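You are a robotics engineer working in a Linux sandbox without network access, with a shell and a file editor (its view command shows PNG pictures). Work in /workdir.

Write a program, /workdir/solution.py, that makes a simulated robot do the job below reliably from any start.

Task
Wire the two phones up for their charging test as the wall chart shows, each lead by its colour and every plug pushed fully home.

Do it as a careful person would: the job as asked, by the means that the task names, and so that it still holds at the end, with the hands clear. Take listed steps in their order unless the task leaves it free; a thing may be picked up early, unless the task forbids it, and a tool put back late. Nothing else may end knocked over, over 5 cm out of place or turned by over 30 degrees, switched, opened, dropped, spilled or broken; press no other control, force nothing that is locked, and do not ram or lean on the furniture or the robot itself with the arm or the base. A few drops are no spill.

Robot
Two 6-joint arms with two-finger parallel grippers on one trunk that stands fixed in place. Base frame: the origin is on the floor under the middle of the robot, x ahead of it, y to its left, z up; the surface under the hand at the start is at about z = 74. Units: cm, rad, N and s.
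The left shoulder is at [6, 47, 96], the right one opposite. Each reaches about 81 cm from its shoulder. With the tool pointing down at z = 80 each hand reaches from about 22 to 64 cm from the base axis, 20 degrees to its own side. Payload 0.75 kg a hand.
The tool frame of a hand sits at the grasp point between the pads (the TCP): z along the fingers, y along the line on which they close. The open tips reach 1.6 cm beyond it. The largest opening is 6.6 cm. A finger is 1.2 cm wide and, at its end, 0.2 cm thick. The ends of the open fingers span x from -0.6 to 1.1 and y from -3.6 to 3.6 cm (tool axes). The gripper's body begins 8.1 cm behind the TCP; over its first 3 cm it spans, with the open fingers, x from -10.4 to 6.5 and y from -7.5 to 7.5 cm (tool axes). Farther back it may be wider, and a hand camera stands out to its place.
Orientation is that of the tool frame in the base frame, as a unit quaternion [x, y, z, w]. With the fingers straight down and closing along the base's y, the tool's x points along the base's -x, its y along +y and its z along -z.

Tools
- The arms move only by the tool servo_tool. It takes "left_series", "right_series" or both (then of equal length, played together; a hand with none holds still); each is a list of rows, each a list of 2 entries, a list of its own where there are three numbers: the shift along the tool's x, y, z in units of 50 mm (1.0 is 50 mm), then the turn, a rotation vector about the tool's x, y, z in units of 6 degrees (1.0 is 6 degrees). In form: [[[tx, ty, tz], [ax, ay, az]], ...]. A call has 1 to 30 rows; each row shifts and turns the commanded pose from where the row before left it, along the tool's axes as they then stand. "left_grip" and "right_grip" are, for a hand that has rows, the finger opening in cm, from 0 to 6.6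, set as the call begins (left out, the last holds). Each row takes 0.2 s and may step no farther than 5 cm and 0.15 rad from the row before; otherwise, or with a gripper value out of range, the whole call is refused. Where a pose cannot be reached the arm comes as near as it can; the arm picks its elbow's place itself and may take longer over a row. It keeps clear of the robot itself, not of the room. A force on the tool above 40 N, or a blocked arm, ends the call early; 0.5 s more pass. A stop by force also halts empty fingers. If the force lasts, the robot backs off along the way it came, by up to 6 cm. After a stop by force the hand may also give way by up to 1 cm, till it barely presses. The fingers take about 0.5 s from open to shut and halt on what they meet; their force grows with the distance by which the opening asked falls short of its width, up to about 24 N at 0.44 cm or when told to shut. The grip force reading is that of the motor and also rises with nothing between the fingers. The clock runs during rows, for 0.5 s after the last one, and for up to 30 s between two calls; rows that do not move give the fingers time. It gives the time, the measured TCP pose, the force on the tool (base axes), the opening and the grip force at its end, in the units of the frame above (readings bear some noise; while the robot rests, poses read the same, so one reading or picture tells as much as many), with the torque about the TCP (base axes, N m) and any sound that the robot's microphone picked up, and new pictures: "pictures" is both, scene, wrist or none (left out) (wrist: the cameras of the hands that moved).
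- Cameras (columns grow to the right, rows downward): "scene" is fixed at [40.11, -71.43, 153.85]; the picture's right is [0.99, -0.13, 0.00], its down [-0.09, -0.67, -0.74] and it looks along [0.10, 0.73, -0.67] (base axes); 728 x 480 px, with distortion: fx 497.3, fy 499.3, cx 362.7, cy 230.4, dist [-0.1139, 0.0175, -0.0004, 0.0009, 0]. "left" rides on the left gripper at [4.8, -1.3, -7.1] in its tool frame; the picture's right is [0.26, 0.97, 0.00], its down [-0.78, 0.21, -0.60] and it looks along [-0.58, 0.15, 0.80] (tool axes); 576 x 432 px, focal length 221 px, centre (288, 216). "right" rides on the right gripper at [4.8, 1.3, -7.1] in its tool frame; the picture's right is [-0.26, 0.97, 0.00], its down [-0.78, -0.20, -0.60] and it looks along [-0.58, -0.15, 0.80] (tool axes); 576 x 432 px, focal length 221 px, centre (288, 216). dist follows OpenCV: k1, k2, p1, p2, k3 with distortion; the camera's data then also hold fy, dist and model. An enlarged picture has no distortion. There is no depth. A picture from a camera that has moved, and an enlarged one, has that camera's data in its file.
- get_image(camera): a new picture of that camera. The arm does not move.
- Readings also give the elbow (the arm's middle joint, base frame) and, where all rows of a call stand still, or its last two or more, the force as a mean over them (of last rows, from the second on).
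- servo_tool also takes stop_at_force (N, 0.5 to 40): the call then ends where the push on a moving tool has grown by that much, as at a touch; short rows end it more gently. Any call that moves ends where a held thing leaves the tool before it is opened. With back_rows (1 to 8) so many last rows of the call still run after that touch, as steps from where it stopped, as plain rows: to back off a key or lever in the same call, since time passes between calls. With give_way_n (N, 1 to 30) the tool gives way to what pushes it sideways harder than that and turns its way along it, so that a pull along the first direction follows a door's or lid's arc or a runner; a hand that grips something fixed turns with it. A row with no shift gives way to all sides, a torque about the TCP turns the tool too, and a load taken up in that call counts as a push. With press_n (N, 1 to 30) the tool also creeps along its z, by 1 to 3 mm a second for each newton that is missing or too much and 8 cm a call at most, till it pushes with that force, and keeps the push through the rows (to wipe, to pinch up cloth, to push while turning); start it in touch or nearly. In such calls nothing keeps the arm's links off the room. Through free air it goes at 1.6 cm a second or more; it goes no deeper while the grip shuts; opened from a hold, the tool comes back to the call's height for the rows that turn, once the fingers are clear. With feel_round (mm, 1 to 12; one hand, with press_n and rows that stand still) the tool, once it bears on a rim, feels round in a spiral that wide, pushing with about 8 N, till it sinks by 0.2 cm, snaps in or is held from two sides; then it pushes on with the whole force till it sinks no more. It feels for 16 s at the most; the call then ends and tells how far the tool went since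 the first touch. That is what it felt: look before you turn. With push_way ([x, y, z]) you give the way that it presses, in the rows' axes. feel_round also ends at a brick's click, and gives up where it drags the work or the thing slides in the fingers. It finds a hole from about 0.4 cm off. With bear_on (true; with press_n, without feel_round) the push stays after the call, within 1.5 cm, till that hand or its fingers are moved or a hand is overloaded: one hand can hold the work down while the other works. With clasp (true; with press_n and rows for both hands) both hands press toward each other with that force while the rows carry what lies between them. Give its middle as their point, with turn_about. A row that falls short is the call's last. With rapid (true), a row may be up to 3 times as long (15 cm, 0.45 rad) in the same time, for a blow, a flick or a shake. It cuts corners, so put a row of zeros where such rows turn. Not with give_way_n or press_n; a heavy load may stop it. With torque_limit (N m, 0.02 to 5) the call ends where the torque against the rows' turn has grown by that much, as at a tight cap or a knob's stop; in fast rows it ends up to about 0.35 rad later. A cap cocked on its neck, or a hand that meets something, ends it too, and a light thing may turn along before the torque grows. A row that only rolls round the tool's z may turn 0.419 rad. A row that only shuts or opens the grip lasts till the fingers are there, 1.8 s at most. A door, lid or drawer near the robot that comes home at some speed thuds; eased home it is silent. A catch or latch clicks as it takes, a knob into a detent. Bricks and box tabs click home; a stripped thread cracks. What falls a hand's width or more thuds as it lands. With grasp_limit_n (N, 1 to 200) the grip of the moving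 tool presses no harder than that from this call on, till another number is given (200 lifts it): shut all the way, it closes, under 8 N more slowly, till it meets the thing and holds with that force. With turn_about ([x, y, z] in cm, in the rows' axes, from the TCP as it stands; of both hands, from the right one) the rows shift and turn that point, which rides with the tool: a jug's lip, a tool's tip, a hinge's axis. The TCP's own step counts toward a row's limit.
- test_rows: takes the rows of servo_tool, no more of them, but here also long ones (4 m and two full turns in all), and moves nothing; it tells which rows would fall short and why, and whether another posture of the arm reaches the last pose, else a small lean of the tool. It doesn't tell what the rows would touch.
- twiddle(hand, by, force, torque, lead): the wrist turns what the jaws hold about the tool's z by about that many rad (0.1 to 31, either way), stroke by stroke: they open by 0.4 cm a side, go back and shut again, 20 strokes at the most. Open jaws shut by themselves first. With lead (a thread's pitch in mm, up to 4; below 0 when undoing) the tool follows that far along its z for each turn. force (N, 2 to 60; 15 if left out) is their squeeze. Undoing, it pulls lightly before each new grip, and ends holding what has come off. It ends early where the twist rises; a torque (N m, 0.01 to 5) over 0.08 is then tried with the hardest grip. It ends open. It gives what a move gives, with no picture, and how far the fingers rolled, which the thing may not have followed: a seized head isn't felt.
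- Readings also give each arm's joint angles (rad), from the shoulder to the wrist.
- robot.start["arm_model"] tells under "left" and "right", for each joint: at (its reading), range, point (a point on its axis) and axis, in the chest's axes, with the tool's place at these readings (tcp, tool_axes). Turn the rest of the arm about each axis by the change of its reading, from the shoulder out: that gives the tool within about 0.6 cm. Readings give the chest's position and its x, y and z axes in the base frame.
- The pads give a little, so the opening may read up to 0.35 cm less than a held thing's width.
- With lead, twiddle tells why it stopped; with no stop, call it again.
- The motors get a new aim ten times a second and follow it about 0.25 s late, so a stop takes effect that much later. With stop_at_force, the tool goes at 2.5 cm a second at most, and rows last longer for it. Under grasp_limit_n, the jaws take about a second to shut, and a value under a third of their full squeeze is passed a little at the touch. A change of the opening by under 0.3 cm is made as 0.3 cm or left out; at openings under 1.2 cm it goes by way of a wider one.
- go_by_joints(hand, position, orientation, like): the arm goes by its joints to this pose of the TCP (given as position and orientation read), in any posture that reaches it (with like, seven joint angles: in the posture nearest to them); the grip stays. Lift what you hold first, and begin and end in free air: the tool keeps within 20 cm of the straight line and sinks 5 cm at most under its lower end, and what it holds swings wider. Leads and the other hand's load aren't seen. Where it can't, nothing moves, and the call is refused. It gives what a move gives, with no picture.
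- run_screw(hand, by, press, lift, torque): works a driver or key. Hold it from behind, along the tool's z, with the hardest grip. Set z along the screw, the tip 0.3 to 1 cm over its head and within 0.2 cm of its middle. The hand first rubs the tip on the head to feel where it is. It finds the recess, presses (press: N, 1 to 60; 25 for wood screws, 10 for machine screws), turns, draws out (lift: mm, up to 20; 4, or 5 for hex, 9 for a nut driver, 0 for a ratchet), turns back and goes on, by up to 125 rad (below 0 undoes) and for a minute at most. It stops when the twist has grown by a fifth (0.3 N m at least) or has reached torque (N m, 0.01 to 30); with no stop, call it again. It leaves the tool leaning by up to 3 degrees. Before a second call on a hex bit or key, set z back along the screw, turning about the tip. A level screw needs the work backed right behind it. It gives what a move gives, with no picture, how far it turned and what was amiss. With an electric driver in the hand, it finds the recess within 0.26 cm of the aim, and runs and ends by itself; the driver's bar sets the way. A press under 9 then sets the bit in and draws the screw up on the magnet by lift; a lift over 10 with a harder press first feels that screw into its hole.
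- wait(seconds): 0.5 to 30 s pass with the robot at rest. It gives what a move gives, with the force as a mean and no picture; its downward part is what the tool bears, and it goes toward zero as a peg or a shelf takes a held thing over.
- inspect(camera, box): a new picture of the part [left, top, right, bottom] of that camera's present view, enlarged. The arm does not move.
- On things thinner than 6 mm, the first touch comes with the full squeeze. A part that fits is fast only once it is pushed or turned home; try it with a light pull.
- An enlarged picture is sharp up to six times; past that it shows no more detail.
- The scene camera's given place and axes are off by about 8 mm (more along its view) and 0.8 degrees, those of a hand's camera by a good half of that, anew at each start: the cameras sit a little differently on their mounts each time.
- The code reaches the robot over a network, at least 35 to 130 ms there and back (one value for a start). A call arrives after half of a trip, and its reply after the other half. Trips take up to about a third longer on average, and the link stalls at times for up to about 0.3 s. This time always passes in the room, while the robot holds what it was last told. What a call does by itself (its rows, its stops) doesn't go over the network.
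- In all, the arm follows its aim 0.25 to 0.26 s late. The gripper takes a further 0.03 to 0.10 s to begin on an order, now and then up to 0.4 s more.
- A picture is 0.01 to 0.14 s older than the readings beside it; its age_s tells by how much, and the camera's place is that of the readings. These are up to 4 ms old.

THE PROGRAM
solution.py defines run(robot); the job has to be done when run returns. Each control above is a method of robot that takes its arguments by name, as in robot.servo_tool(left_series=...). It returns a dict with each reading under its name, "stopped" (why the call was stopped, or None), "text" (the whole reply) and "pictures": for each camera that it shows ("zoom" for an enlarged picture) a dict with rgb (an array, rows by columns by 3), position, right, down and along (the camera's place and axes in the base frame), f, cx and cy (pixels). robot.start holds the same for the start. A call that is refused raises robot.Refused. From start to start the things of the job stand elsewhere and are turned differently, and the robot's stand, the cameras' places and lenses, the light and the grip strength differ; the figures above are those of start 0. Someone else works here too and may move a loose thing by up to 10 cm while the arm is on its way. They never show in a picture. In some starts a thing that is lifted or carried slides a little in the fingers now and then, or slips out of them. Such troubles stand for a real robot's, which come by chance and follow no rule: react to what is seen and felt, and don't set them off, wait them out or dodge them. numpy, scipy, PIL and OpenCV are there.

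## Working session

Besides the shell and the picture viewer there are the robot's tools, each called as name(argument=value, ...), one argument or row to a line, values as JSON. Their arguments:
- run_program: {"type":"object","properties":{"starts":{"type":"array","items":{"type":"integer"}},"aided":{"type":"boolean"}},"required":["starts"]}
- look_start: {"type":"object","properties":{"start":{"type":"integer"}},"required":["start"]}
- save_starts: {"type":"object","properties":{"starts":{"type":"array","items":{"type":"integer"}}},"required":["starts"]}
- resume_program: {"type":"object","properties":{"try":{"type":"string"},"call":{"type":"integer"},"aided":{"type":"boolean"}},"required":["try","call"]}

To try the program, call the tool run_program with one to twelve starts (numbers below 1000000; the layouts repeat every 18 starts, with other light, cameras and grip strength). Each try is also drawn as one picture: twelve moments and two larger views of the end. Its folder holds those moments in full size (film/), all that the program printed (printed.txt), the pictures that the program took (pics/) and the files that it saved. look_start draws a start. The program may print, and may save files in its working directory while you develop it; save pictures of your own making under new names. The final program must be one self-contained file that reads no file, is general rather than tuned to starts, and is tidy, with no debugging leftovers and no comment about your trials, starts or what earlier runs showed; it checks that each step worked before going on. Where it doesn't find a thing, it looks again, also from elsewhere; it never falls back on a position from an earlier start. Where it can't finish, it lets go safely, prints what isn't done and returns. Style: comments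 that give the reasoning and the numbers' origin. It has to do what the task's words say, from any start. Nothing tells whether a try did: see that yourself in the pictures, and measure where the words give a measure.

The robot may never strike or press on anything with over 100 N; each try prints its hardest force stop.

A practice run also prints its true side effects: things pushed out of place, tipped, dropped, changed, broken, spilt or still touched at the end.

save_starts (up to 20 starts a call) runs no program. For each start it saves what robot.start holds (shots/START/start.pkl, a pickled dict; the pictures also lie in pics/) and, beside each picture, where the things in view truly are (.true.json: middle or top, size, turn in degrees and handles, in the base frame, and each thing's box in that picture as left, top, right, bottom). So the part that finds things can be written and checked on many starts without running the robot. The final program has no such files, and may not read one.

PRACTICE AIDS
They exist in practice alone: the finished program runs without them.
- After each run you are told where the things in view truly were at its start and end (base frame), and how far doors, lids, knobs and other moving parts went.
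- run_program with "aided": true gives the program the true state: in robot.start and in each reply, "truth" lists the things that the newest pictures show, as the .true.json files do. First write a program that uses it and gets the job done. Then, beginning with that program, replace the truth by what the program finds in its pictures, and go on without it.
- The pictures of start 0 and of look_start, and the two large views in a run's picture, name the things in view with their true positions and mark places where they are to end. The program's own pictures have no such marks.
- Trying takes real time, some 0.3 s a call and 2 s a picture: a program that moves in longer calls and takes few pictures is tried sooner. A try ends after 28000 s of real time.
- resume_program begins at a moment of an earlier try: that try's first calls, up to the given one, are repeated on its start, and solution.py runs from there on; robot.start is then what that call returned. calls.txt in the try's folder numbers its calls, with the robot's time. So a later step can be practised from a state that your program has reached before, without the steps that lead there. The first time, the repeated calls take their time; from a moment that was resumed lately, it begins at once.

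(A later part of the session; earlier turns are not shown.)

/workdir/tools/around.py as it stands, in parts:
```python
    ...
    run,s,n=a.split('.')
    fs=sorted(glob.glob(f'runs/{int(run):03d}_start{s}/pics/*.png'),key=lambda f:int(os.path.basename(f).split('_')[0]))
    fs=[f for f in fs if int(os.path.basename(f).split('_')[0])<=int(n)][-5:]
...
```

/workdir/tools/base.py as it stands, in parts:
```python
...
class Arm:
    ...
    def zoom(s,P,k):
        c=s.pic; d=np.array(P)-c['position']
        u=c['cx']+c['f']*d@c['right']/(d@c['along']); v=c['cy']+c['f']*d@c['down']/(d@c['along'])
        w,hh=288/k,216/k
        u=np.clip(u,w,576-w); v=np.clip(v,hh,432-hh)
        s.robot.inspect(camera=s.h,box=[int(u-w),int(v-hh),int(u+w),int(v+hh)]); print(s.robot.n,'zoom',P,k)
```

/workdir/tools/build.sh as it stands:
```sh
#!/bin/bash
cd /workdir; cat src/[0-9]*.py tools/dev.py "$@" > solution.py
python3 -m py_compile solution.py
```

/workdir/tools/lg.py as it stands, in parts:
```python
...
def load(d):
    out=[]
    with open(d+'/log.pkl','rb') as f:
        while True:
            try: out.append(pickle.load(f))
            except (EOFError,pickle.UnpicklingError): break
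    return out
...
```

View /workdir/view/a.png

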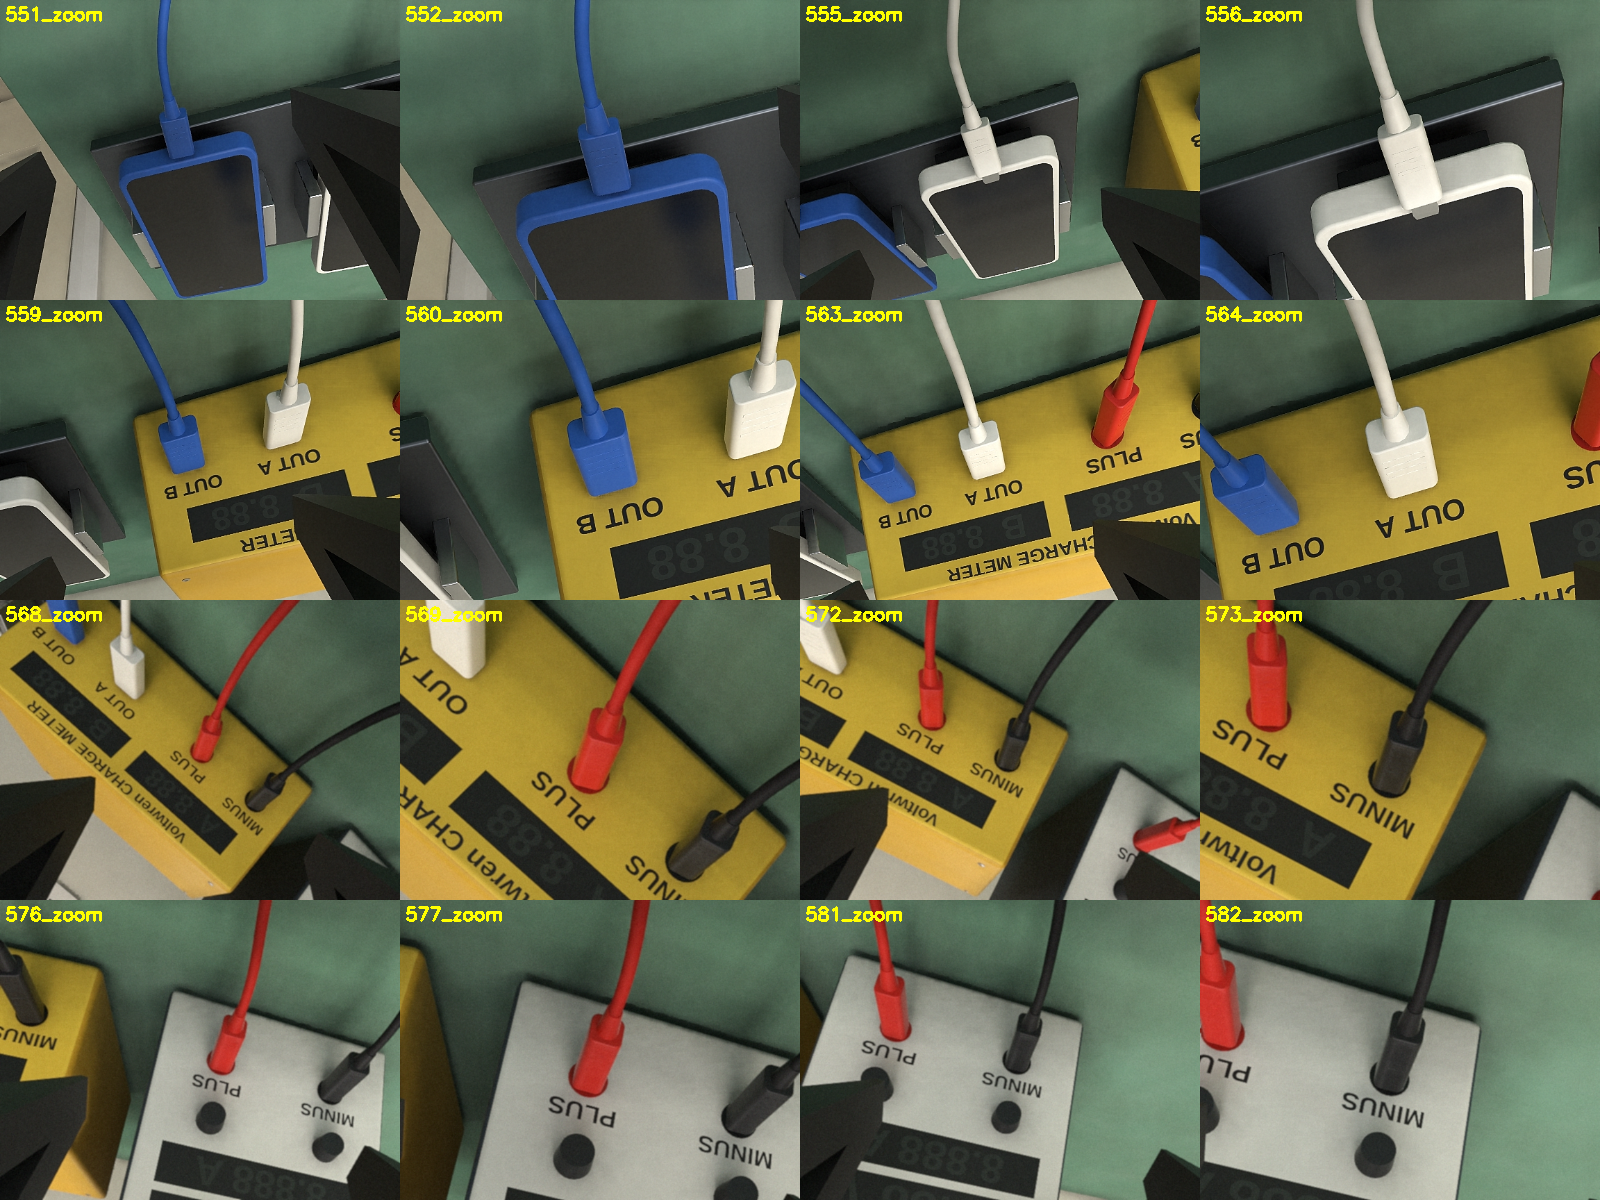

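```bash
cd /workdir && python3 - <<'EOF'
import cv2, numpy as np, glob, os, json
def last(run,s,k):
    fs=sorted(glob.glob(f'runs/{run:03d}_start{s}/pics/*.png'),key=lambda f:int(os.path.basename(f).split('_')[0]))
    return fs[k]
im=cv2.imread('runs/059_start14407/pics/556_zoom.png'); print(im.shape)
cv2.imwrite('view/a.png',cv2.resize(im,None,fx=2,fy=2,interpolation=cv2.INTER_CUBIC))
print(json.load(open('runs/059_start14407/pics/556_zoom.json')))
EOF
sed -n 80,192p src/30_shapes.py
```

```text
(432, 576, 3)
{'position': [33.9, -21.92, 89.56], 'right': [0.3018, 0.9261, 0.2263], 'down': [0.2332, -0.3018, 0.9244], 'along': [0.9245, -0.2262, -0.307], 'f': 837.9, 'cx': 291.8, 'cy': 594.9, 'age_s': 0.083}
        self.solids = {part: hull(corners) for part, corners in self.corners.items()}
        # Between the top and the back. It is bevelled, and so it serves to find the plug but not to measure it.
        flat = width / 2 - radius
        self.rim = line((-length, -flat, height / 2), (-length, flat, height / 2), 14, 0.0, "rim")
        self.box = spots((-length - self.SLEEVE, tip), (-width / 2, width / 2), (-height / 2, height / 2))

    def outline(self, view, where, weights):
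        """The silhouette of body and sleeve. The metal mirrors its surroundings and is left out."""
        pieces = []
        for part in ("body", "sleeve"):
            corners = self.corners[part]
            pixels = view.pixels(carry(where, corners))
            ring = cv2.convexHull(pixels.astype(np.float32), returnPoints=False)[::-1, 0]
            if len(ring) < 3:
                continue
            # Points evenly spaced round the silhouette, as the picture shows it.
            ring = np.r_[ring, ring[0]]
            run = np.r_[0, np.cumsum(np.linalg.norm(np.diff(pixels[ring], axis=0), axis=1) + 1e-6)]
            places = np.linspace(0, run[-1], 90 if part == "body" else 36, endpoint=False)
            index = np.searchsorted(run, places, side="right") - 1
            start, end = corners[ring[index]], corners[ring[index + 1]]
            points = start + ((places - run[index]) / np.diff(run)[index])[:, None] * (end - start)
            far = view.eye + 200.0 * unit(carry(where, points) - view.eye)
            other = self.solids["sleeve" if part == "body" else "body"]
            keep = ~view.behind(far, other, where, 0.03) & ~view.behind(far, self.cord(), where)
            keep &= ~view.behind(carry(where, points), self.solids["tip"], where, -0.02)
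            names = np.where(points[:, 0] > -0.1, "shoulder", part)
            pieces.append(Outline(points, unit(end - start), weights, names)[keep])
        return sum(pieces, Outline([], (1, 0, 0), weights, "body"))

    def cord(self):
        """Face planes of the first centimetre of cord behind the sleeve."""
        back, half = self.length + self.SLEEVE, CORD_WIDTH / 2 + 0.01
        return box_solid((-back - 1.0, -half, -half), (-back, half, half))


BANANA = PlugShape("banana", 2.8, 1.1, 1.1, 0.23, 1.6, 0.4, 0.4)
WIDE = PlugShape("wide USB", 2.7, 1.7, 0.96, 0.21, 0.9, 1.2, 0.45)
SMALL = PlugShape("small USB", 2.4, 1.3, 0.81, 0.18, 0.65, 0.84, 0.27)

PLUG_WEIGHTS = {"black": LESS_GREEN, "red": REDDER, "blue": BLUER, "white": MORE_BLUE}

# A device's frame lies on the table under the middle of its front, with x
# pointing into the device and z up. Sockets are given as (y, z) on the front.
SOCKETS = {
    "supply": {"MINUS": (3.0, 4.0), "PLUS": (-3.0, 4.0)},
    "meter": {"MINUS": (7.6, 4.0), "PLUS": (3.04, 4.0), "OUT A": (-2.85, 4.0), "OUT B": (-7.6, 4.0)},
    "holder": {"white phone": (5.5, 4.0), "blue phone": (-5.5, 4.0)},
}


# Depth, half width and height of each device.
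DEVICE_SIZES = {"supply": (19.6, 6.3, 15.0), "meter": (14.0, 10.0, 9.6), "holder": (15.2, 11.0, 4.7)}

DEVICE_BOXES = {name: [box_solid((0, -half, 0), (depth, half, height))]
                for name, (depth, half, height) in DEVICE_SIZES.items()}
# The supply's two knobs stand out above its sockets, and must not be touched.
DEVICE_BOXES["supply"] += [box_solid((-1.3, y - 0.9, 6.4), (0, y + 0.9, 8.2)) for y in (-3, 3)]


# The upright strokes of the word over each socket, by their y from its middle. Close by, a finger may hide
# the socket itself, and then they alone tell where the device is sideways.
STROKES = {"MINUS": (1.40, 0.86, 0.60, 0.34, -0.09, -0.35, -0.78), "PLUS": (1.16, 0.52, -0.06, -0.49),
           "OUT A": (1.39, 0.89, 0.64, 0.20, -0.23), "OUT B": (1.41, 0.91, 0.65, 0.22, -0.21, -0.89)}


def socket_outline(name, y, z):
    outline = (rectangle(y, z, 1.33, 0.57, (8, 4), DARKER, name) if name.startswith("OUT")
               else circle(y, z, 0.75, 24, LESS_GREEN, name) + circle(y, z, 0.24, 8, DARKER, name))
    return sum((rectangle(y + stroke, z + 1.335, 0.13, 0.2, (0, 2), DARKER, "print") for stroke in STROKES[name]),
               outline)


def meter_outline():
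    outline = line((0.1, 10, 0.55), (0.1, -10, 0.55), 30, MORE_RED, "case")
    outline += line((0.28, 10.1, 9), (0.28, 10.1, 1), 8, YELLOWER, "case")
    outline += line((0.28, -10.07, 1), (0.28, -10.07, 9), 8, YELLOWER, "case")
    for name, (y, z) in SOCKETS["meter"].items():
        outline += socket_outline(name, y, z)
    for y in (4.3, -4.3):
        outline += rectangle(y, 7.34, 7.6, 1.82, (12, 4), DARKER, "display")
    return outline


def supply_outline():
    corners = [(0, 6.1, 14.8), (0, 6.1, 0.6), (0, -6.1, 0.6), (0, -6.1, 14.8)]
    outline = rectangle(0, 9.8, 10.0, 2.0, (12, 4), DARKER, "display")
    outline += rectangle(0, 12.32, 10.0, 2.2, (12, 4), DARKER, "display")
    for start, end in zip(corners, corners[1:]):
        outline += line(start, end, 20, BRIGHTER, "case")
    for name, (y, z) in SOCKETS["supply"].items():
        outline += socket_outline(name, y, z)
    return outline


def holder_outline():
    # The base is taken at the shine on its top edge: its foot is lost in its shadow.
    outline = line((0.63, 10.9, 1.32), (0.63, -10.9, 1.32), 30, BRIGHTER, "case")
    for ends in (((3.4, 10.9, 1.37), (0.7, 10.9, 1.37)), ((0.63, 10.9, 1.2), (0.63, 10.9, 0.3)),
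                 ((0.7, -10.9, 1.37), (3.4, -10.9, 1.37)), ((0.63, -10.9, 0.3), (0.63, -10.9, 1.2))):
        outline += line(*ends, 4, LESS_GREEN, "case")
    for (name, (y, z)), weights in zip(SOCKETS["holder"].items(), (BRIGHTER, BLUER)):
        outline += rectangle(y, z, 0.96, 0.36, (8, 4), DARKER, name)
        outline += line((0, y + 2.6, 3.41), (0, y - 2.6, 3.41), 14, weights, "case")
        screen = [(0.43, y + 3.34, 4.71), (0.43, y - 3.34, 4.71), (14.75, y - 3.34, 4.71), (14.75, y + 3.34, 4.71)]
        for k, count in enumerate((14, 14, 8, 14)):
            outline += line(screen[k], screen[(k + 1) % 4], count, np.negative(weights), "display", (0.1, 0.9))
    return outline


DEVICE_OUTLINES = {"meter": meter_outline(), "supply": supply_outline(), "holder": holder_outline()}
```

View /workdir/view/a.png

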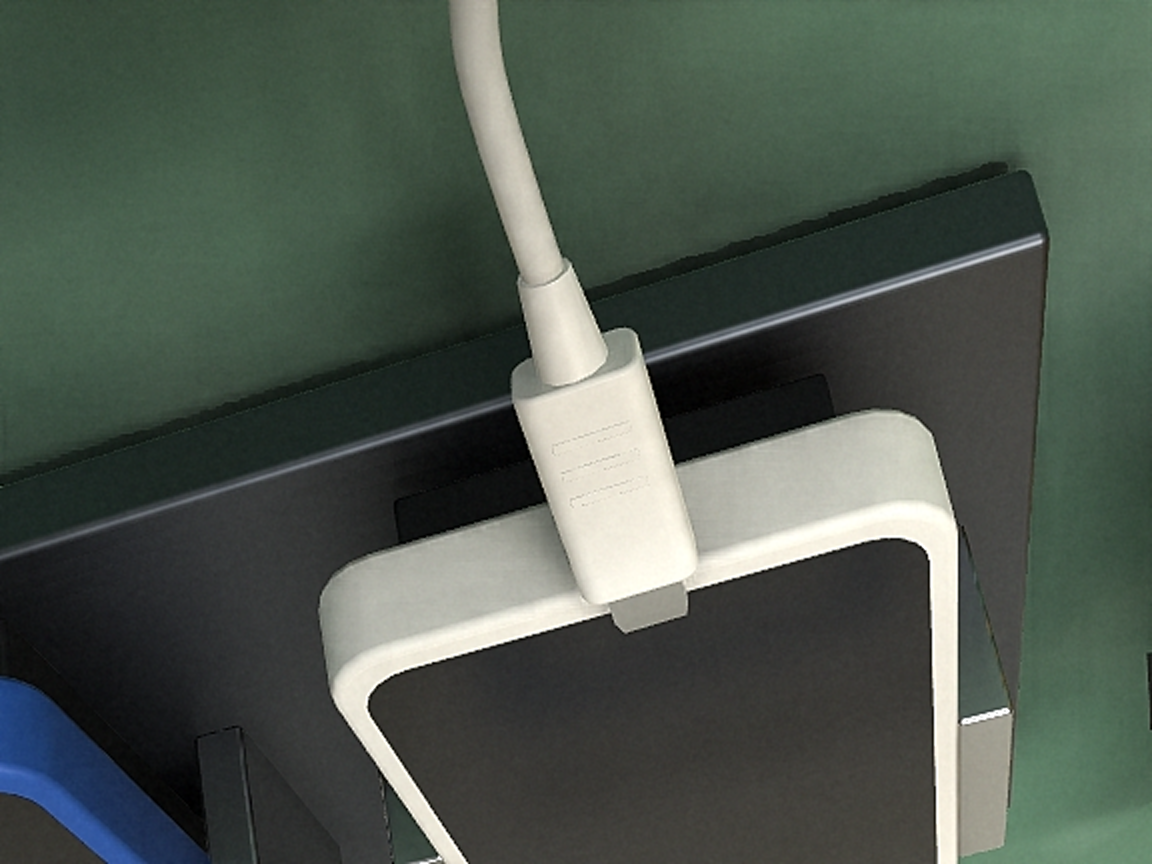

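```bash
cd /workdir && cat > tools/whites.py <<'EOF'
"""whites.py RUN...: the final-check picture of the white small plug in each try (4th of the last 16, by camera aim)."""
import cv2, numpy as np, glob, os, json, sys
ims=[]
k=int(os.environ.get('K',0))
for run in sys.argv[1:]:
  for d in sorted(glob.glob(f'runs/{int(run):03d}_*')):
    fs=sorted(glob.glob(d+'/pics/*zoom.png'),key=lambda f:int(os.path.basename(f).split('_')[0]))[-16:]
    # order by camera y
    pairs=[(json.load(open(f[:-3]+'json')),f) for f in fs[1::2]]
    def aim(j):
        p=np.array(j['position']); r,dn,a=(np.array(j[x]) for x in('right','down','along'))
        v=a+r*(288-j['cx'])/j['f']+dn*(216-j['cy'])/j['f']
        return (p+v*(78-p[2])/v[2])[1]
    pairs.sort(key=lambda q:aim(q[0]))
    f=pairs[k][1]
    im=cv2.imread(f); h,w=im.shape[:2]
    im=cv2.resize(im[h//2-130:h//2+130,w//2-130:w//2+130],(260,260))
    cv2.putText(im,d[5:8]+'.'+d.split('start')[1]+' '+os.path.basename(f)[:3],(5,15),0,0.5,(0,255,255),1)
    ims.append(im)
while len(ims)%6: ims.append(0*ims[0])
cv2.imwrite('view/a.png',np.vstack([np.hstack(ims[i:i+6]) for i in range(0,len(ims),6)]))
EOF
K=1 python3 tools/whites.py 58 59 60
```

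```text
(no output)
```

View /workdir/view/a.png

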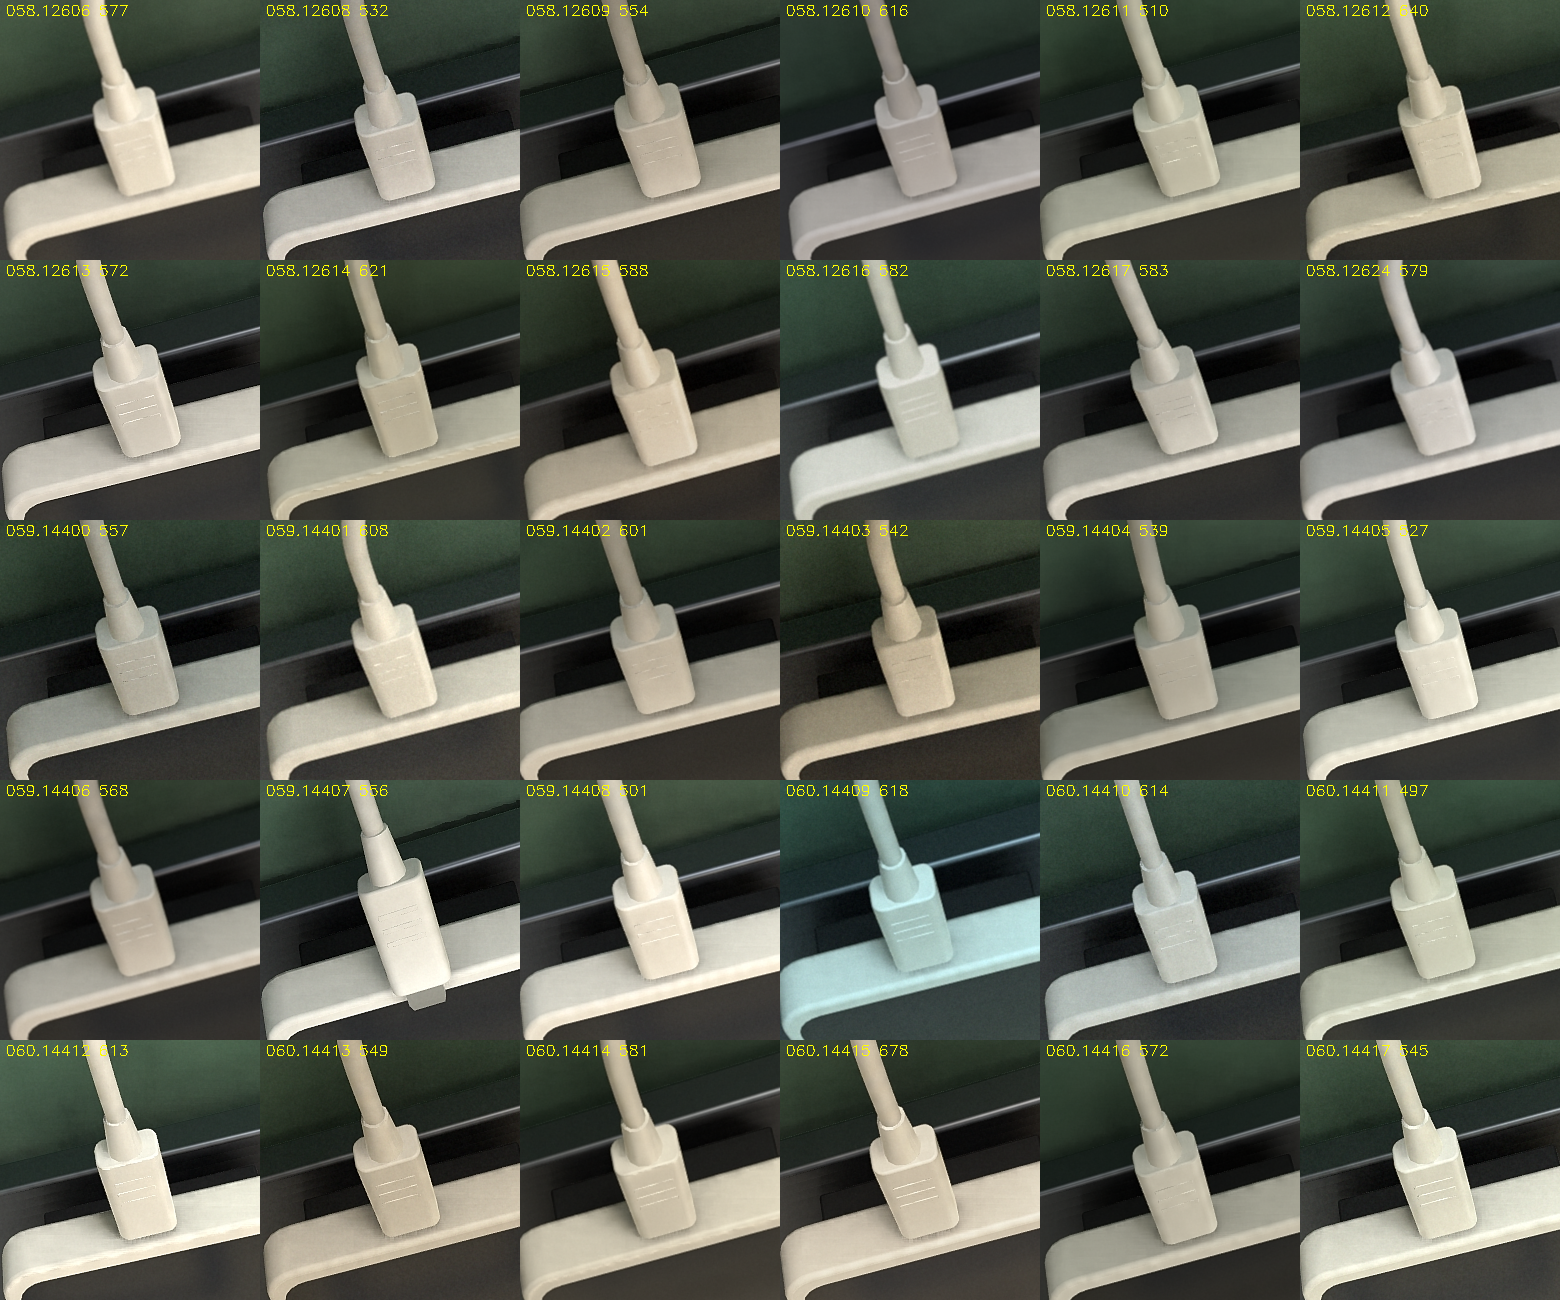

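```bash
cd /workdir && ls runs/059_start14407; head -c 600 runs/059_start14407/calls.txt; grep -n -i "snap\|heard\|sound" runs/059_start14407/calls.txt | head -20; ls runs/059_start14407/film
```

```text
calls.txt
film
film.png
pics
printed.txt
solution.py
1 2.5 s servo_tool
2 5.6 s servo_tool
3 5.7 s get_image
4 9.6 s servo_tool
5 9.6 s get_image
6 10.3 s inspect
7 13.4 s servo_tool
8 13.5 s get_image
9 14.2 s inspect
10 17.5 s servo_tool
11 17.6 s get_image
12 18.2 s inspect
13 22.9 s servo_tool
14 23.0 s get_image
15 23.7 s inspect
16 27.9 s servo_tool
17 27.9 s get_image
18 28.6 s inspect
19 29.9 s servo_tool
20 33.9 s servo_tool
21 34.0 s get_image
22 34.7 s inspect
23 38.4 s servo_tool
24 42.1 s servo_tool
25 42.2 s get_image
26 45.7 s servo_tool
27 45.8 s get_image
28 46.4 s inspect
29 47.8 s servo_tool
30 50.9 s servo_tool
31 51.0 s get_00_0s.png
01_42s.png
02_67s.png
03_107s.png
04_137s.png
05_204s.png
06_256s.png
07_367s.png
08_456s.png
09_625s.png
10_732s.png
11_822s.png
```

```bash
cd /workdir && cat > tools/seq.py <<'EOF'
"""seq.py RUN.START first last [cols] [width]: the pictures of a try in that range."""
import cv2, numpy as np, glob, os, sys
run,s=sys.argv[1].split('.'); a,b=int(sys.argv[2]),int(sys.argv[3])
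cols=int(sys.argv[4]) if len(sys.argv)>4 else 5; w=int(sys.argv[5]) if len(sys.argv)>5 else 320
num=lambda f:int(os.path.basename(f).split('_')[0])
fs=[f for f in sorted(glob.glob(f'runs/{int(run):03d}_start{s}/pics/*.png'),key=num) if a<=num(f)<=b]
ims=[cv2.resize(cv2.imread(f),(w,w*3//4),interpolation=cv2.INTER_AREA) for f in fs]
for im,f in zip(ims,fs): cv2.putText(im,os.path.basename(f)[:-4],(5,18),0,0.55,(0,255,255),2)
while len(ims)%cols: ims.append(0*ims[0])
cv2.imwrite('view/a.png',np.vstack([np.hstack(ims[i:i+cols]) for i in range(0,len(ims),cols)]))
print(len(fs))
EOF
python3 tools/seq.py 59.14407 500 549 5 320; sed -n 470,510p runs/059_start14407/calls.txt | tr '\n' ';'
```

```text
20
470 741.2 s servo_tool;471 743.8 s servo_tool;472 743.9 s inspect;473 744.5 s inspect;474 747.1 s servo_tool;475 747.2 s inspect;476 749.9 s servo_tool;477 749.9 s inspect;478 753.2 s servo_tool;479 753.3 s inspect;480 755.5 s servo_tool;481 755.6 s inspect;482 757.9 s servo_tool;483 757.9 s inspect;484 760.2 s servo_tool;485 760.3 s inspect;486 762.5 s servo_tool;487 762.6 s inspect;488 764.9 s servo_tool;489 764.9 s inspect;490 767.2 s servo_tool;491 767.3 s inspect;492 769.5 s servo_tool;493 769.6 s inspect;494 771.9 s servo_tool;495 771.9 s inspect;496 773.4 s servo_tool;497 774.8 s servo_tool;498 776.8 s servo_tool;499 778.8 s servo_tool;500 781.8 s servo_tool;501 781.8 s inspect;502 782.2 s inspect;503 784.0 s servo_tool;504 786.6 s servo_tool;505 786.7 s inspect;506 786.9 s inspect;507 788.9 s servo_tool;508 790.9 s servo_tool;509 791.0 s inspect;510 791.2 s inspect;
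```

View /workdir/view/a.png

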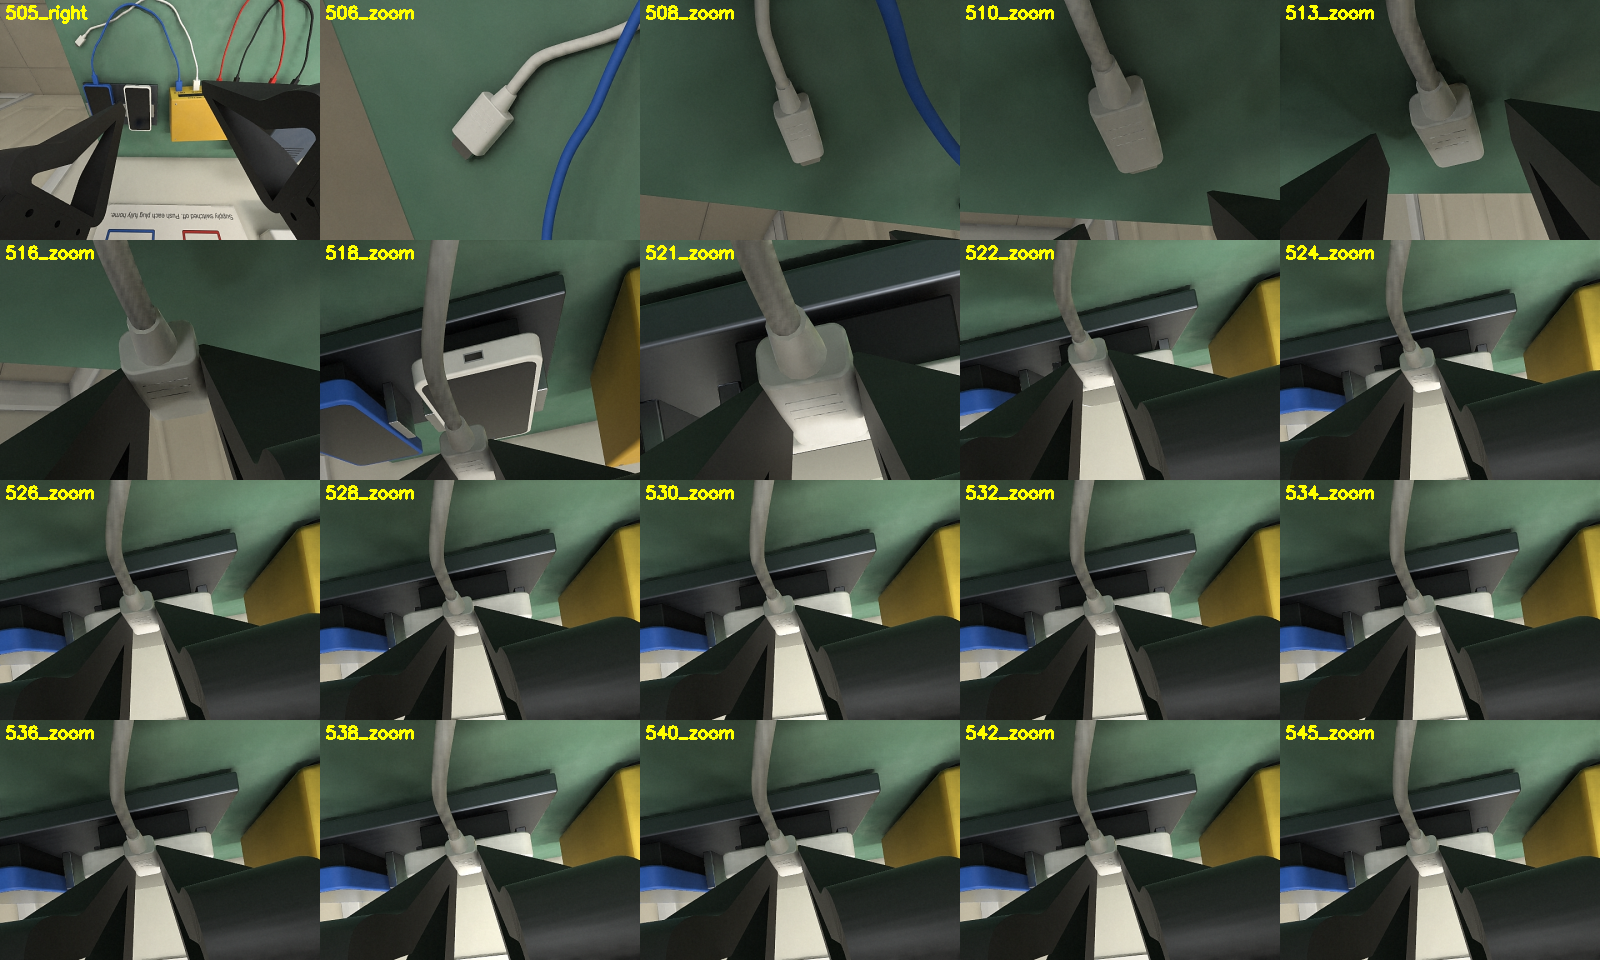

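```bash
cd /workdir; bash tools/build.sh; cat src/20_view.py; cat src/38_bench.py
```

```text
# ---------------------------------------------------------------------------
# Pictures, and fitting a known shape to their edges.
# ---------------------------------------------------------------------------

# Weights on (r, g, b) whose sum is higher inside an outline than outside it.
DARKER = (-0.33, -0.34, -0.33)
BRIGHTER = (0.33, 0.34, 0.33)
LESS_GREEN = (0.0, -1.0, 0.0)
MORE_RED = (1.0, 0.0, 0.0)
REDDER = (0.8, -0.8, 0.0)
BLUER = (-0.7, -0.2, 0.9)
MORE_BLUE = (0.0, 0.0, 1.0)
YELLOWER = (0.6, 0.2, -0.8)


class View:
    """A picture from a hand camera, with the poses of camera and tool."""

    def __init__(self, picture, tool, mount, opening):
        self.rgb = np.asarray(picture["rgb"], np.float32)
        self.f = picture["f"]
        # The given centre counts from the picture's corner, arrays from a pixel's middle.
        self.centre = np.array([picture["cx"], picture["cy"]]) - 0.5
        self.size = np.array(self.rgb.shape[1::-1])
        self.tool = tool
        self.camera = tool @ mount
        self.eye = self.camera[:3, 3]
        self.opening = opening

    def painted(self, tint, weights):
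        """The same view in plain grey, but for what has this tint (0 to 1 by pixel), which gets these weights."""
        view = copy.copy(self)
        view.rgb = 128 + 100 * tint[..., None] * np.float32(weights)
        return view

    def pixels(self, points):
        local = (np.asarray(points, float) - self.eye) @ self.camera[:3, :3]
        return self.centre + self.f * local[..., :2] / np.maximum(local[..., 2:], 0.1)

    def rays(self, pixels):
        flat = (np.asarray(pixels, float) - self.centre) / self.f
        return np.concatenate([flat, np.ones_like(flat[..., :1])], -1) @ self.camera[:3, :3].T

    def inside(self, pixels, margin=3):
        return np.all((pixels > margin) & (pixels < self.size - 1 - margin), axis=-1)

    def behind(self, points, solid, where, margin=0.0):
        """Which points does a convex solid (its face planes, posed at `where`) hide?"""
        back = inverse(where)
        start = solid[:, :3] @ carry(back, self.eye) + solid[:, 3] - margin
        slope = carry(back, points) @ solid[:, :3].T + solid[:, 3] - margin - start
        with np.errstate(divide="ignore", invalid="ignore"):
            crossing = -start / slope
        enter = np.where(slope < 0, crossing, 0.0).max(-1)
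        leave = np.where(slope > 0, crossing, 1.0).min(-1)
        return enter < np.minimum(leave, 1.0)

    def behind_fingers(self, points, margin=0.08):
        hidden = np.zeros(len(points), bool)
        for side in (-1, 1):
            where = self.tool @ shift(y=side * self.opening / 2)
            for solid in FINGER_SOLIDS[side]:
                hidden |= self.behind(points, solid, where, margin)
        return hidden

    def over_fingers(self, points, margin=0.08):
        """Which points show in the picture where a finger is, before it or behind it?"""
        return self.behind_fingers(self.eye + 40.0 * unit(points - self.eye), margin)


class Outline:
    """Points on a thing's edges, in its own frame.

    Each has the edge's direction (the inside lies to its left, as the camera
    sees it), colour weights that tell inside from outside, and a part name.
    """

    def __init__(self, points, tangents, weights, part):
        self.points = np.asarray(points, float).reshape(-1, 3)
        self.tangents = np.broadcast_to(tangents, self.points.shape)
        self.weights = np.broadcast_to(weights, self.points.shape)
        self.parts = np.broadcast_to(part, len(self.points))

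    def __add__(self, other):
        return Outline(*(np.concatenate([a, b]) for a, b in zip(self.columns(), other.columns())))

    def __getitem__(self, chosen):
        return Outline(*(column[chosen] for column in self.columns()))

    def columns(self):
        return self.points, self.tangents, self.weights, self.parts


def line(start, end, count, weights, part, span=(0.06, 0.94)):
    start, end = np.array(start, float), np.array(end, float)
    along = np.linspace(*span, count)[:, None]
    return Outline(start + along * (end - start), unit(end - start), weights, part)


def rectangle(y, z, width, height, counts, weights, part):
    """A rectangle about (y, z) on a front, which is the plane x = 0 seen from -x."""
    corners = [(0, y + a * width / 2, z + b * height / 2) for a, b in ((1, -1), (-1, -1), (-1, 1), (1, 1))]
    sides = [line(corners[k], corners[(k + 1) % 4], counts[k % 2], weights, part, (0.12, 0.88))
             for k in range(4)]
    return sum(sides[1:], sides[0])


def circle(y, z, radius, count, weights, part):
    angle = np.arange(count) * 2 * np.pi / count
    zero = np.zeros(count)
    return Outline(np.c_[zero, y - radius * np.cos(angle), z + radius * np.sin(angle)],
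                   np.c_[zero, np.sin(angle), np.cos(angle)], weights, part)


def normals_in(view, points, tangents):
    """Pixels of edge points, and the direction in the picture that leads outside."""
    pixels = view.pixels(points)
    along = unit(view.pixels(points + 0.01 * tangents) - pixels)
    return pixels, np.stack([-along[..., 1], along[..., 0]], -1)


def sample(image, pixels):
    """Values of an image at a 2-D array of pixel places."""
    return cv2.remap(image, np.asarray(pixels, np.float32), None, cv2.INTER_LINEAR,
                     borderMode=cv2.BORDER_REPLICATE)


def find_edges(view, pixels, normals, weights, reach, any_colour=False):
    """Along each normal, the offset of the likeliest edge, and whether there is one.

    With `any_colour`, a step of any other kind than the expected one also counts, though less.
    """
    offsets = np.arange(-reach - 3, reach + 3.01, 0.5)
    across = pixels[:, None] + offsets[None, :, None] * normals[:, None]
    sideways = normals[:, None, ::-1] * (1, -1)
    profile = sum(sample(view.rgb, across + k * sideways) for k in (-1.5, -0.5, 0.5, 1.5)) / 4
    slopes = gaussian_filter1d(profile, 2.2, axis=1, order=1, mode="nearest")
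    slope = np.einsum("nsk,nk->ns", slopes, weights)
    if any_colour:
        slope = np.minimum(slope, -0.6 * np.linalg.norm(slopes, axis=2))
    # Scaled so that a sharp step gives its height as a share of the local brightness.
    level = gaussian_filter1d(profile.max(2), 5, axis=1, mode="nearest").mean(1, keepdims=True)
    step = -6.5 * slope / (level + 15)
    peak = np.zeros(step.shape, bool)
    peak[:, 4:-4] = (step[:, 4:-4] >= step[:, 3:-5]) & (step[:, 4:-4] > step[:, 5:-3])
    peak &= step > 0.09
    merit = np.where(peak, np.sqrt(np.abs(step)) * np.exp(-0.5 * (offsets / reach) ** 2), 0)
    best = np.clip(merit.argmax(1), 1, len(offsets) - 2)
    before, top, after = (step[np.arange(len(best)), best + k] for k in (-1, 0, 1))
    fraction = np.clip(0.5 * (before - after) / (before - 2 * top + after - 1e-9), -1, 1)
    return offsets[best] + 0.5 * fraction, merit.max(1) > 0


class Fit:
    """A fitted pose, the number of edge points in view, and the count and the share of them that agree with it."""

    def __init__(self, where, agree):
        self.pose, self.in_view = where, len(agree)
        self.count = int(agree.sum())
        self.share = self.count / max(1, self.in_view)


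def slide_outline(view, outline_of, guesses, reach, step, depths=(0,), any_colour=False):
    """The pose near one of the `guesses` whose outline best meets the picture's edges, by trying all.

    Each is shifted across the line of sight by up to `reach` in steps of
    `step`, and along it by each of `depths` (all cm). The likeliest guess comes first.
    """
    steps = np.arange(-round(reach / step), round(reach / step) + 1) * step
    best, found, image = -np.inf, guesses[0], None
    for rank, guess in enumerate(guesses):
        outline = outline_of(view, guess)
        outline = outline[view.inside(view.pixels(carry(guess, outline.points)), -60)]
        if len(outline.points) < 5:
            continue
        outline = outline[::1 + len(outline.points) // 100]
        points = carry(guess, outline.points)
        if image is None:
            sight = points.mean(0) - view.eye
            right = unit(np.cross(sight, (0.01, 0, 1)))
            shifts = spots(steps, steps, depths) @ np.array([right, np.cross(unit(sight), right), unit(sight)])
            width = max(1.5, step * view.f / np.linalg.norm(sight))
            image = cv2.GaussianBlur(view.rgb, (0, 0), width / 2)
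        normals = normals_in(view, points, outline.tangents @ guess[:3, :3].T)[1]
        pixels = view.pixels(points + shifts[:, None])
        inner, outer = sample(image, pixels - width * normals), sample(image, pixels + width * normals)
        contrast = np.sum((inner - outer) * outline.weights, 2)
        if any_colour:
            contrast = np.maximum(contrast, 0.6 * np.linalg.norm(inner - outer, axis=2))
        contrast /= np.maximum(inner, outer).max(2) + 15
        score = np.mean(np.clip(contrast, -0.25, 0.25) * view.inside(pixels), axis=1)
        # Where the picture leaves it open, as along parallel edges, the first guess should stand.
        score -= 0.007 * np.linalg.norm(shifts, axis=1) / reach + 0.001 * rank
        if score.max() > best:
            best, found = score.max(), pose(shifts[score.argmax()]) @ guess
    return found


def fit_outline(view, outline_of, guess, deviation, reach, any_colour=False, start=None):
    """Move a thing from `start`, or else from `guess`, till its outline lies on the picture's edges.

    outline_of(view, pose) gives the edge points that can be seen. `deviation`
    says how well the guess is trusted; `reach` (cm) is how far from the
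    outline edges are sought at first. It then shrinks to about two pixels.
    """
    where = guess if start is None else start
    for stage in (1.0, 0.6, 0.35, 0.2, 0.1, 0.0):
        outline = outline_of(view, where)
        outline = outline[view.inside(view.pixels(carry(where, outline.points)))]
        if not len(outline.points):
            return Fit(guess, np.array([], bool))
        points = carry(where, outline.points)
        pixels, normals = normals_in(view, points, outline.tangents @ where[:3, :3].T)
        span = max(2.5, stage * reach * view.f / np.median(np.linalg.norm(points - view.eye, axis=1)))
        offsets, found = find_edges(view, pixels, normals, outline.weights, span, any_colour)
        targets = pixels + offsets[:, None] * normals
        for _ in range(4):
            misses = np.sum((targets - view.pixels(carry(where, outline.points))) * normals, 1)
            rates = miss_rates(view, where, outline.points, normals)
            # Cauchy weights drop stray edges. Neighbouring points err alike,
            # so each counts as if it were good to a pixel or so only.
            scale = max(0.6, span / 4)
            trust = found / (1 + (misses / scale) ** 2) / (2 * scale) ** 2
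            information = np.diag(deviation ** -2.0) + (rates.T * trust) @ rates
            pull = rates.T @ (trust * misses) - twist(inverse(guess) @ where) / deviation ** 2
            where = where @ untwist(np.linalg.solve(information, pull))
    return Fit(where, found & (np.abs(misses) < 1.2))


def best_fit(view, outline_of, starts, deviation, reach, any_colour=False):
    """The best of the fits from several poses, the likeliest first. One that is plainly right ends the search."""
    best = None
    for start in starts:
        fit = fit_outline(view, outline_of, start, deviation, reach, any_colour)
        if best is None or fit.share > best.share + 0.04:
            best = fit
        if best.share > 0.9:
            break
    return best


def miss_rates(view, where, points, normals):
    """How fast each point moves along its normal (px) as the thing shifts and turns."""
    local = inverse(view.camera) @ where
    seen = carry(local, points)
    depth = np.maximum(seen[:, 2:], 0.1)
    gradient = np.c_[normals, -np.sum(normals * seen[:, :2], 1, keepdims=True) / depth] * view.f / depth
    gradient = gradient @ local[:3, :3]
    return np.c_[gradient, np.cross(points, gradient)]




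# ---------------------------------------------------------------------------
# The devices and the leads' ends.
# ---------------------------------------------------------------------------


class Setback(Exception):
    """A step did not work; the text says which."""


class Miss(Setback):
    """One try at a socket did not work; another can be made with the same grip."""


class Device:
    """A device, with the pose at which it was last seen."""

    def __init__(self, name):
        self.name, self.pose = name, None
        self.sure = False  # it has been seen since anything last went amiss
        self.ends = []

    def level(self):
        self.pose = upright(*self.pose[:2, 3], TABLE, heading(self.pose))

    def edges(self, *plugs):
        """Gives outline_of(view, pose): what the fingers, its own plugs and these (shape, pose) do not hide."""
        plugs += tuple((end.shape, end.socket()) for end in self.ends if end.home)

        def outline_of(view, where):
            outline = DEVICE_OUTLINES[self.name]
            points = carry(where, outline.points)
            # A printed stroke has to be three pixels wide to show two edges.
            hidden = (outline.parts == "print") & (view.f / np.linalg.norm(points - view.eye, axis=1) < 22)
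            hidden |= view.behind_fingers(points, 0.04)
            for shape, place in plugs:
                for solid in (*shape.solids.values(), shape.cord()):
                    hidden |= view.behind(points, solid, place, 0.08)
            return outline[~hidden]
        return outline_of

    def spot(self, view):
        """Seek the device all over a whole picture. True if it is found."""
        edges = self.edges()
        # The supply's front is narrow, so its colours tell little of how it is turned.
        guesses = turned(rough_device(view, self.name), *((6, 4) if self.name == "supply" else (4, 3)))
        # The distance is the least sure, so the fit is begun from several.
        starts = [slide_outline(view, edges, guesses, 2.1, 0.3, [depth]) for depth in (0, -1.5, 1.5, -3, 3, 4.5)]
        fit = max((fit_outline(view, edges, start, spread(1.5, (4, 4, 5)), 0.5) for start in starts),
                  key=lambda fit: fit.share)
        keep(fit); note(None, "spot", self.name, six(fit.pose), fit.share, fit.count)  #dev
        found = fit.share > 0.58 and fit.count > 65
        if found:
            self.pose, self.sure = fit.pose, True
        return found

    def renew(self, view, reach, *plugs):
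        """Measure the pose anew in a close view; it is known to `reach` cm. True if the view shows enough for that."""
        edges = self.edges(*plugs)
        trust = spread(reach, (0.3 + reach / 3, 0.3 + reach / 3, 0.5 + 1.5 * reach))

        def search(span):
            guesses = turned(self.pose, 3, span > 1.5)
            start = slide_outline(view, edges, guesses, span, span / 10, np.linspace(-span, span, 5))
            return fit_outline(view, edges, self.pose, trust, max(0.15, span / 4), start=start)
        near, far = search(reach / 3), search(reach)
        # Where little of it shows, a wide search can take one line for another, so it has to do clearly better.
        fit = far if far.share > near.share + 0.04 else near
        keep(fit); self.fit = (round(fit.share, 2), fit.count)  #dev
        if fit.share > 0.55 and fit.count >= 8:
            self.pose = fit.pose
            return True
        if fit.in_view > 30 or reach > 1.5:
            note(None, "socket lost", fit.share, fit.count)  #dev
            raise Setback("the device is not where it was")
        return False


class End:
    """One end of a lead, and the socket that the wall chart gives it."""

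    def __init__(self, colour, shape, device, label):
        self.colour, self.shape, self.device, self.label = colour, shape, device, label
        device.ends.append(self)
        self.place = shift(0, *SOCKETS[device.name][label])
        self.partner = None  # the lead's other end
        self.after = None  # an end that has to go in before this one
        self.wing = 1 if shape is BANANA else -1  # its lead hangs to the left of the meter's middle, or to the right
        self.roll = 0  # degrees: a round pin goes in at any roll, which frees the hand to lean sideways
        self.hand, self.pitch = None, None  # how it was put in
        self.tried = []  # the pitch of each try at that
        self.home = False
        self.snagged = False  # the last grip on it caught another cord as well
        self.fumbles = 0  # grips in a row that did not take
        self.moves, self.setbacks = 0, 0
        self.trouble = "it was not tried"

    def __str__(self):
        return f"{self.colour} {self.shape.name} plug into {self.device.name} {self.label}"

    def socket(self):
        """The plug's pose when it is home."""
        return self.device.pose @ self.place @ turn("x", self.roll)

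    def spans(self, where):
        """Is this pose, from left to right, between the lead's two sockets?"""
        return (where - self.socket())[1, 3] * (where - self.partner.socket())[1, 3] < 0

    def front(self):
        """The part of the device's front round the socket."""
        return carry(self.device.pose @ self.place, spots(0, (-8, 8), (-3.8, 3.0)))

    def outline(self, view, where):
        """The plug's edges that can be seen past the fingers."""
        outline = self.shape.outline(view, where, PLUG_WEIGHTS[self.colour])
        points = carry(where, outline.points)
        # A black plug has no edge to show where a black finger is behind it.
        return outline[~(view.over_fingers(points) if self.colour == "black" else view.behind_fingers(points, 0.03))]

    def outline_at_socket(self, view, where):
        """Without the shoulder, which is lost against a socket of the plug's own colour."""
        outline = self.outline(view, where)
        return outline if self.shape is WIDE else outline[outline.points[:, 0] < -0.5]

    def starts(self, view, guesses, reach):
        """Poses to fit the plug from: the likeliest guess, and where sliding the guesses by up to `reach` cm leads."""
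        yield guesses[0]
        for choice in (guesses[:1], guesses):
            for outline_of in (self.outline, lambda *where: self.outline(*where) + self.shape.rim):
                # A glossy top can be lighter or darker than what is behind it, so edges of any kind count.
                yield slide_outline(view, outline_of, choice, reach, reach / 12, (-0.4, 0, 0.4), any_colour=True)

    def coloured_starts(self, view, groups, reach):
        """The starts for each group of guesses, less those that lie on a plug of another colour."""
        colours = colour_maps(view)
        spine = spots(np.linspace(-1.6 - self.shape.length, -0.3, 24), (-0.1, 0, 0.1), 0)
        for start in itertools.chain(*(self.starts(view, group, reach) for group in groups)):
            pixels = view.pixels(carry(start, spine))[None]
            shares = {colour: sample(colours[colour], pixels).mean() for colour in PLUG_WEIGHTS}
            # Gloss or a cord across it can hide the colour of two thirds of a plug, and deep shade all of it.
            if shares[self.colour] > 0.2 or max(shares.values()) < 0.4:
                yield start
        painted = view.painted(colours[self.colour], PLUG_WEIGHTS[self.colour])
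        yield slide_outline(painted, self.outline, groups[0], reach, 0.12)

    def right_way_round(self, view, fit):
        """This fit of the lying plug, or the one turned end for end if that is the likelier.

        The body looks the same from both ends, and a bright tip can pass for the sleeve; but the sleeve has a cord.
        """
        tint, tail = colour_maps(view)[self.colour] * open_view(view), shift(x=-self.shape.length - self.shape.SLEEVE)
        cords = carry_all(np.array(turned(tail, 5, 6)), spots(-np.linspace(0.3, 1.3, 8), 0, 0))

        def merit(fit):
            pixels = view.pixels(carry(fit.pose, cords))
            return fit.share + 0.3 * np.mean(sample(tint, pixels) * view.inside(pixels), axis=1).max()
        reverse = fit.pose @ shift(x=-self.shape.length) @ turn("z", 180)
        return max(fit, fit_outline(view, self.outline, reverse, spread(0.7, (3, 3, 8)), 0.3), key=merit)

    def fit_lying(self, view, middle, roll):
        """Fit the plug at about this roll, from the rough pose of its body's middle, whose heading may be reversed."""
        ways = [[guess @ shift(x=self.shape.length / 2) @ turn("x", roll)
                 for guess in turned(middle @ turn("z", degrees), 7, 3)] for degrees in (0, 180)]
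        starts = (slide_outline(view, self.outline, guesses, reach, reach / 10, (-1, 0, 1))
                  for reach in (0.7, 1.5) for guesses in ways)
        trust = spread(0.7, (10 if roll else 3, 3, 8))
        return self.right_way_round(view, best_fit(view, self.outline, starts, trust, 0.3))

    def roll_for(self, where):
        """By how many degrees the hand should roll to take the plug that lies at this pose.

        The pads square it if they are within 20 degrees of its sides. Past 28 degrees a finger would meet the table.
        """
        roll = Rotation.from_matrix(where[:3, :3]).as_euler("ZYX", degrees=True)[2]
        if self.shape.round:
            roll = (roll + 45) % 90 - 45
        return np.clip(roll, -28, 28) if abs(roll) > 8 else 0

    def grip(self, pitch):
        """The tool's pose in the plug's frame: finger ends level with its underside, well behind the shoulder."""
        axes = hand_axes(pitch)
        corner = np.array([0.85 - self.shape.length, 0, -self.shape.height / 2])
        return pose(corner - carry(axes, FINGER_NEAR), axes[:3, :3])
```

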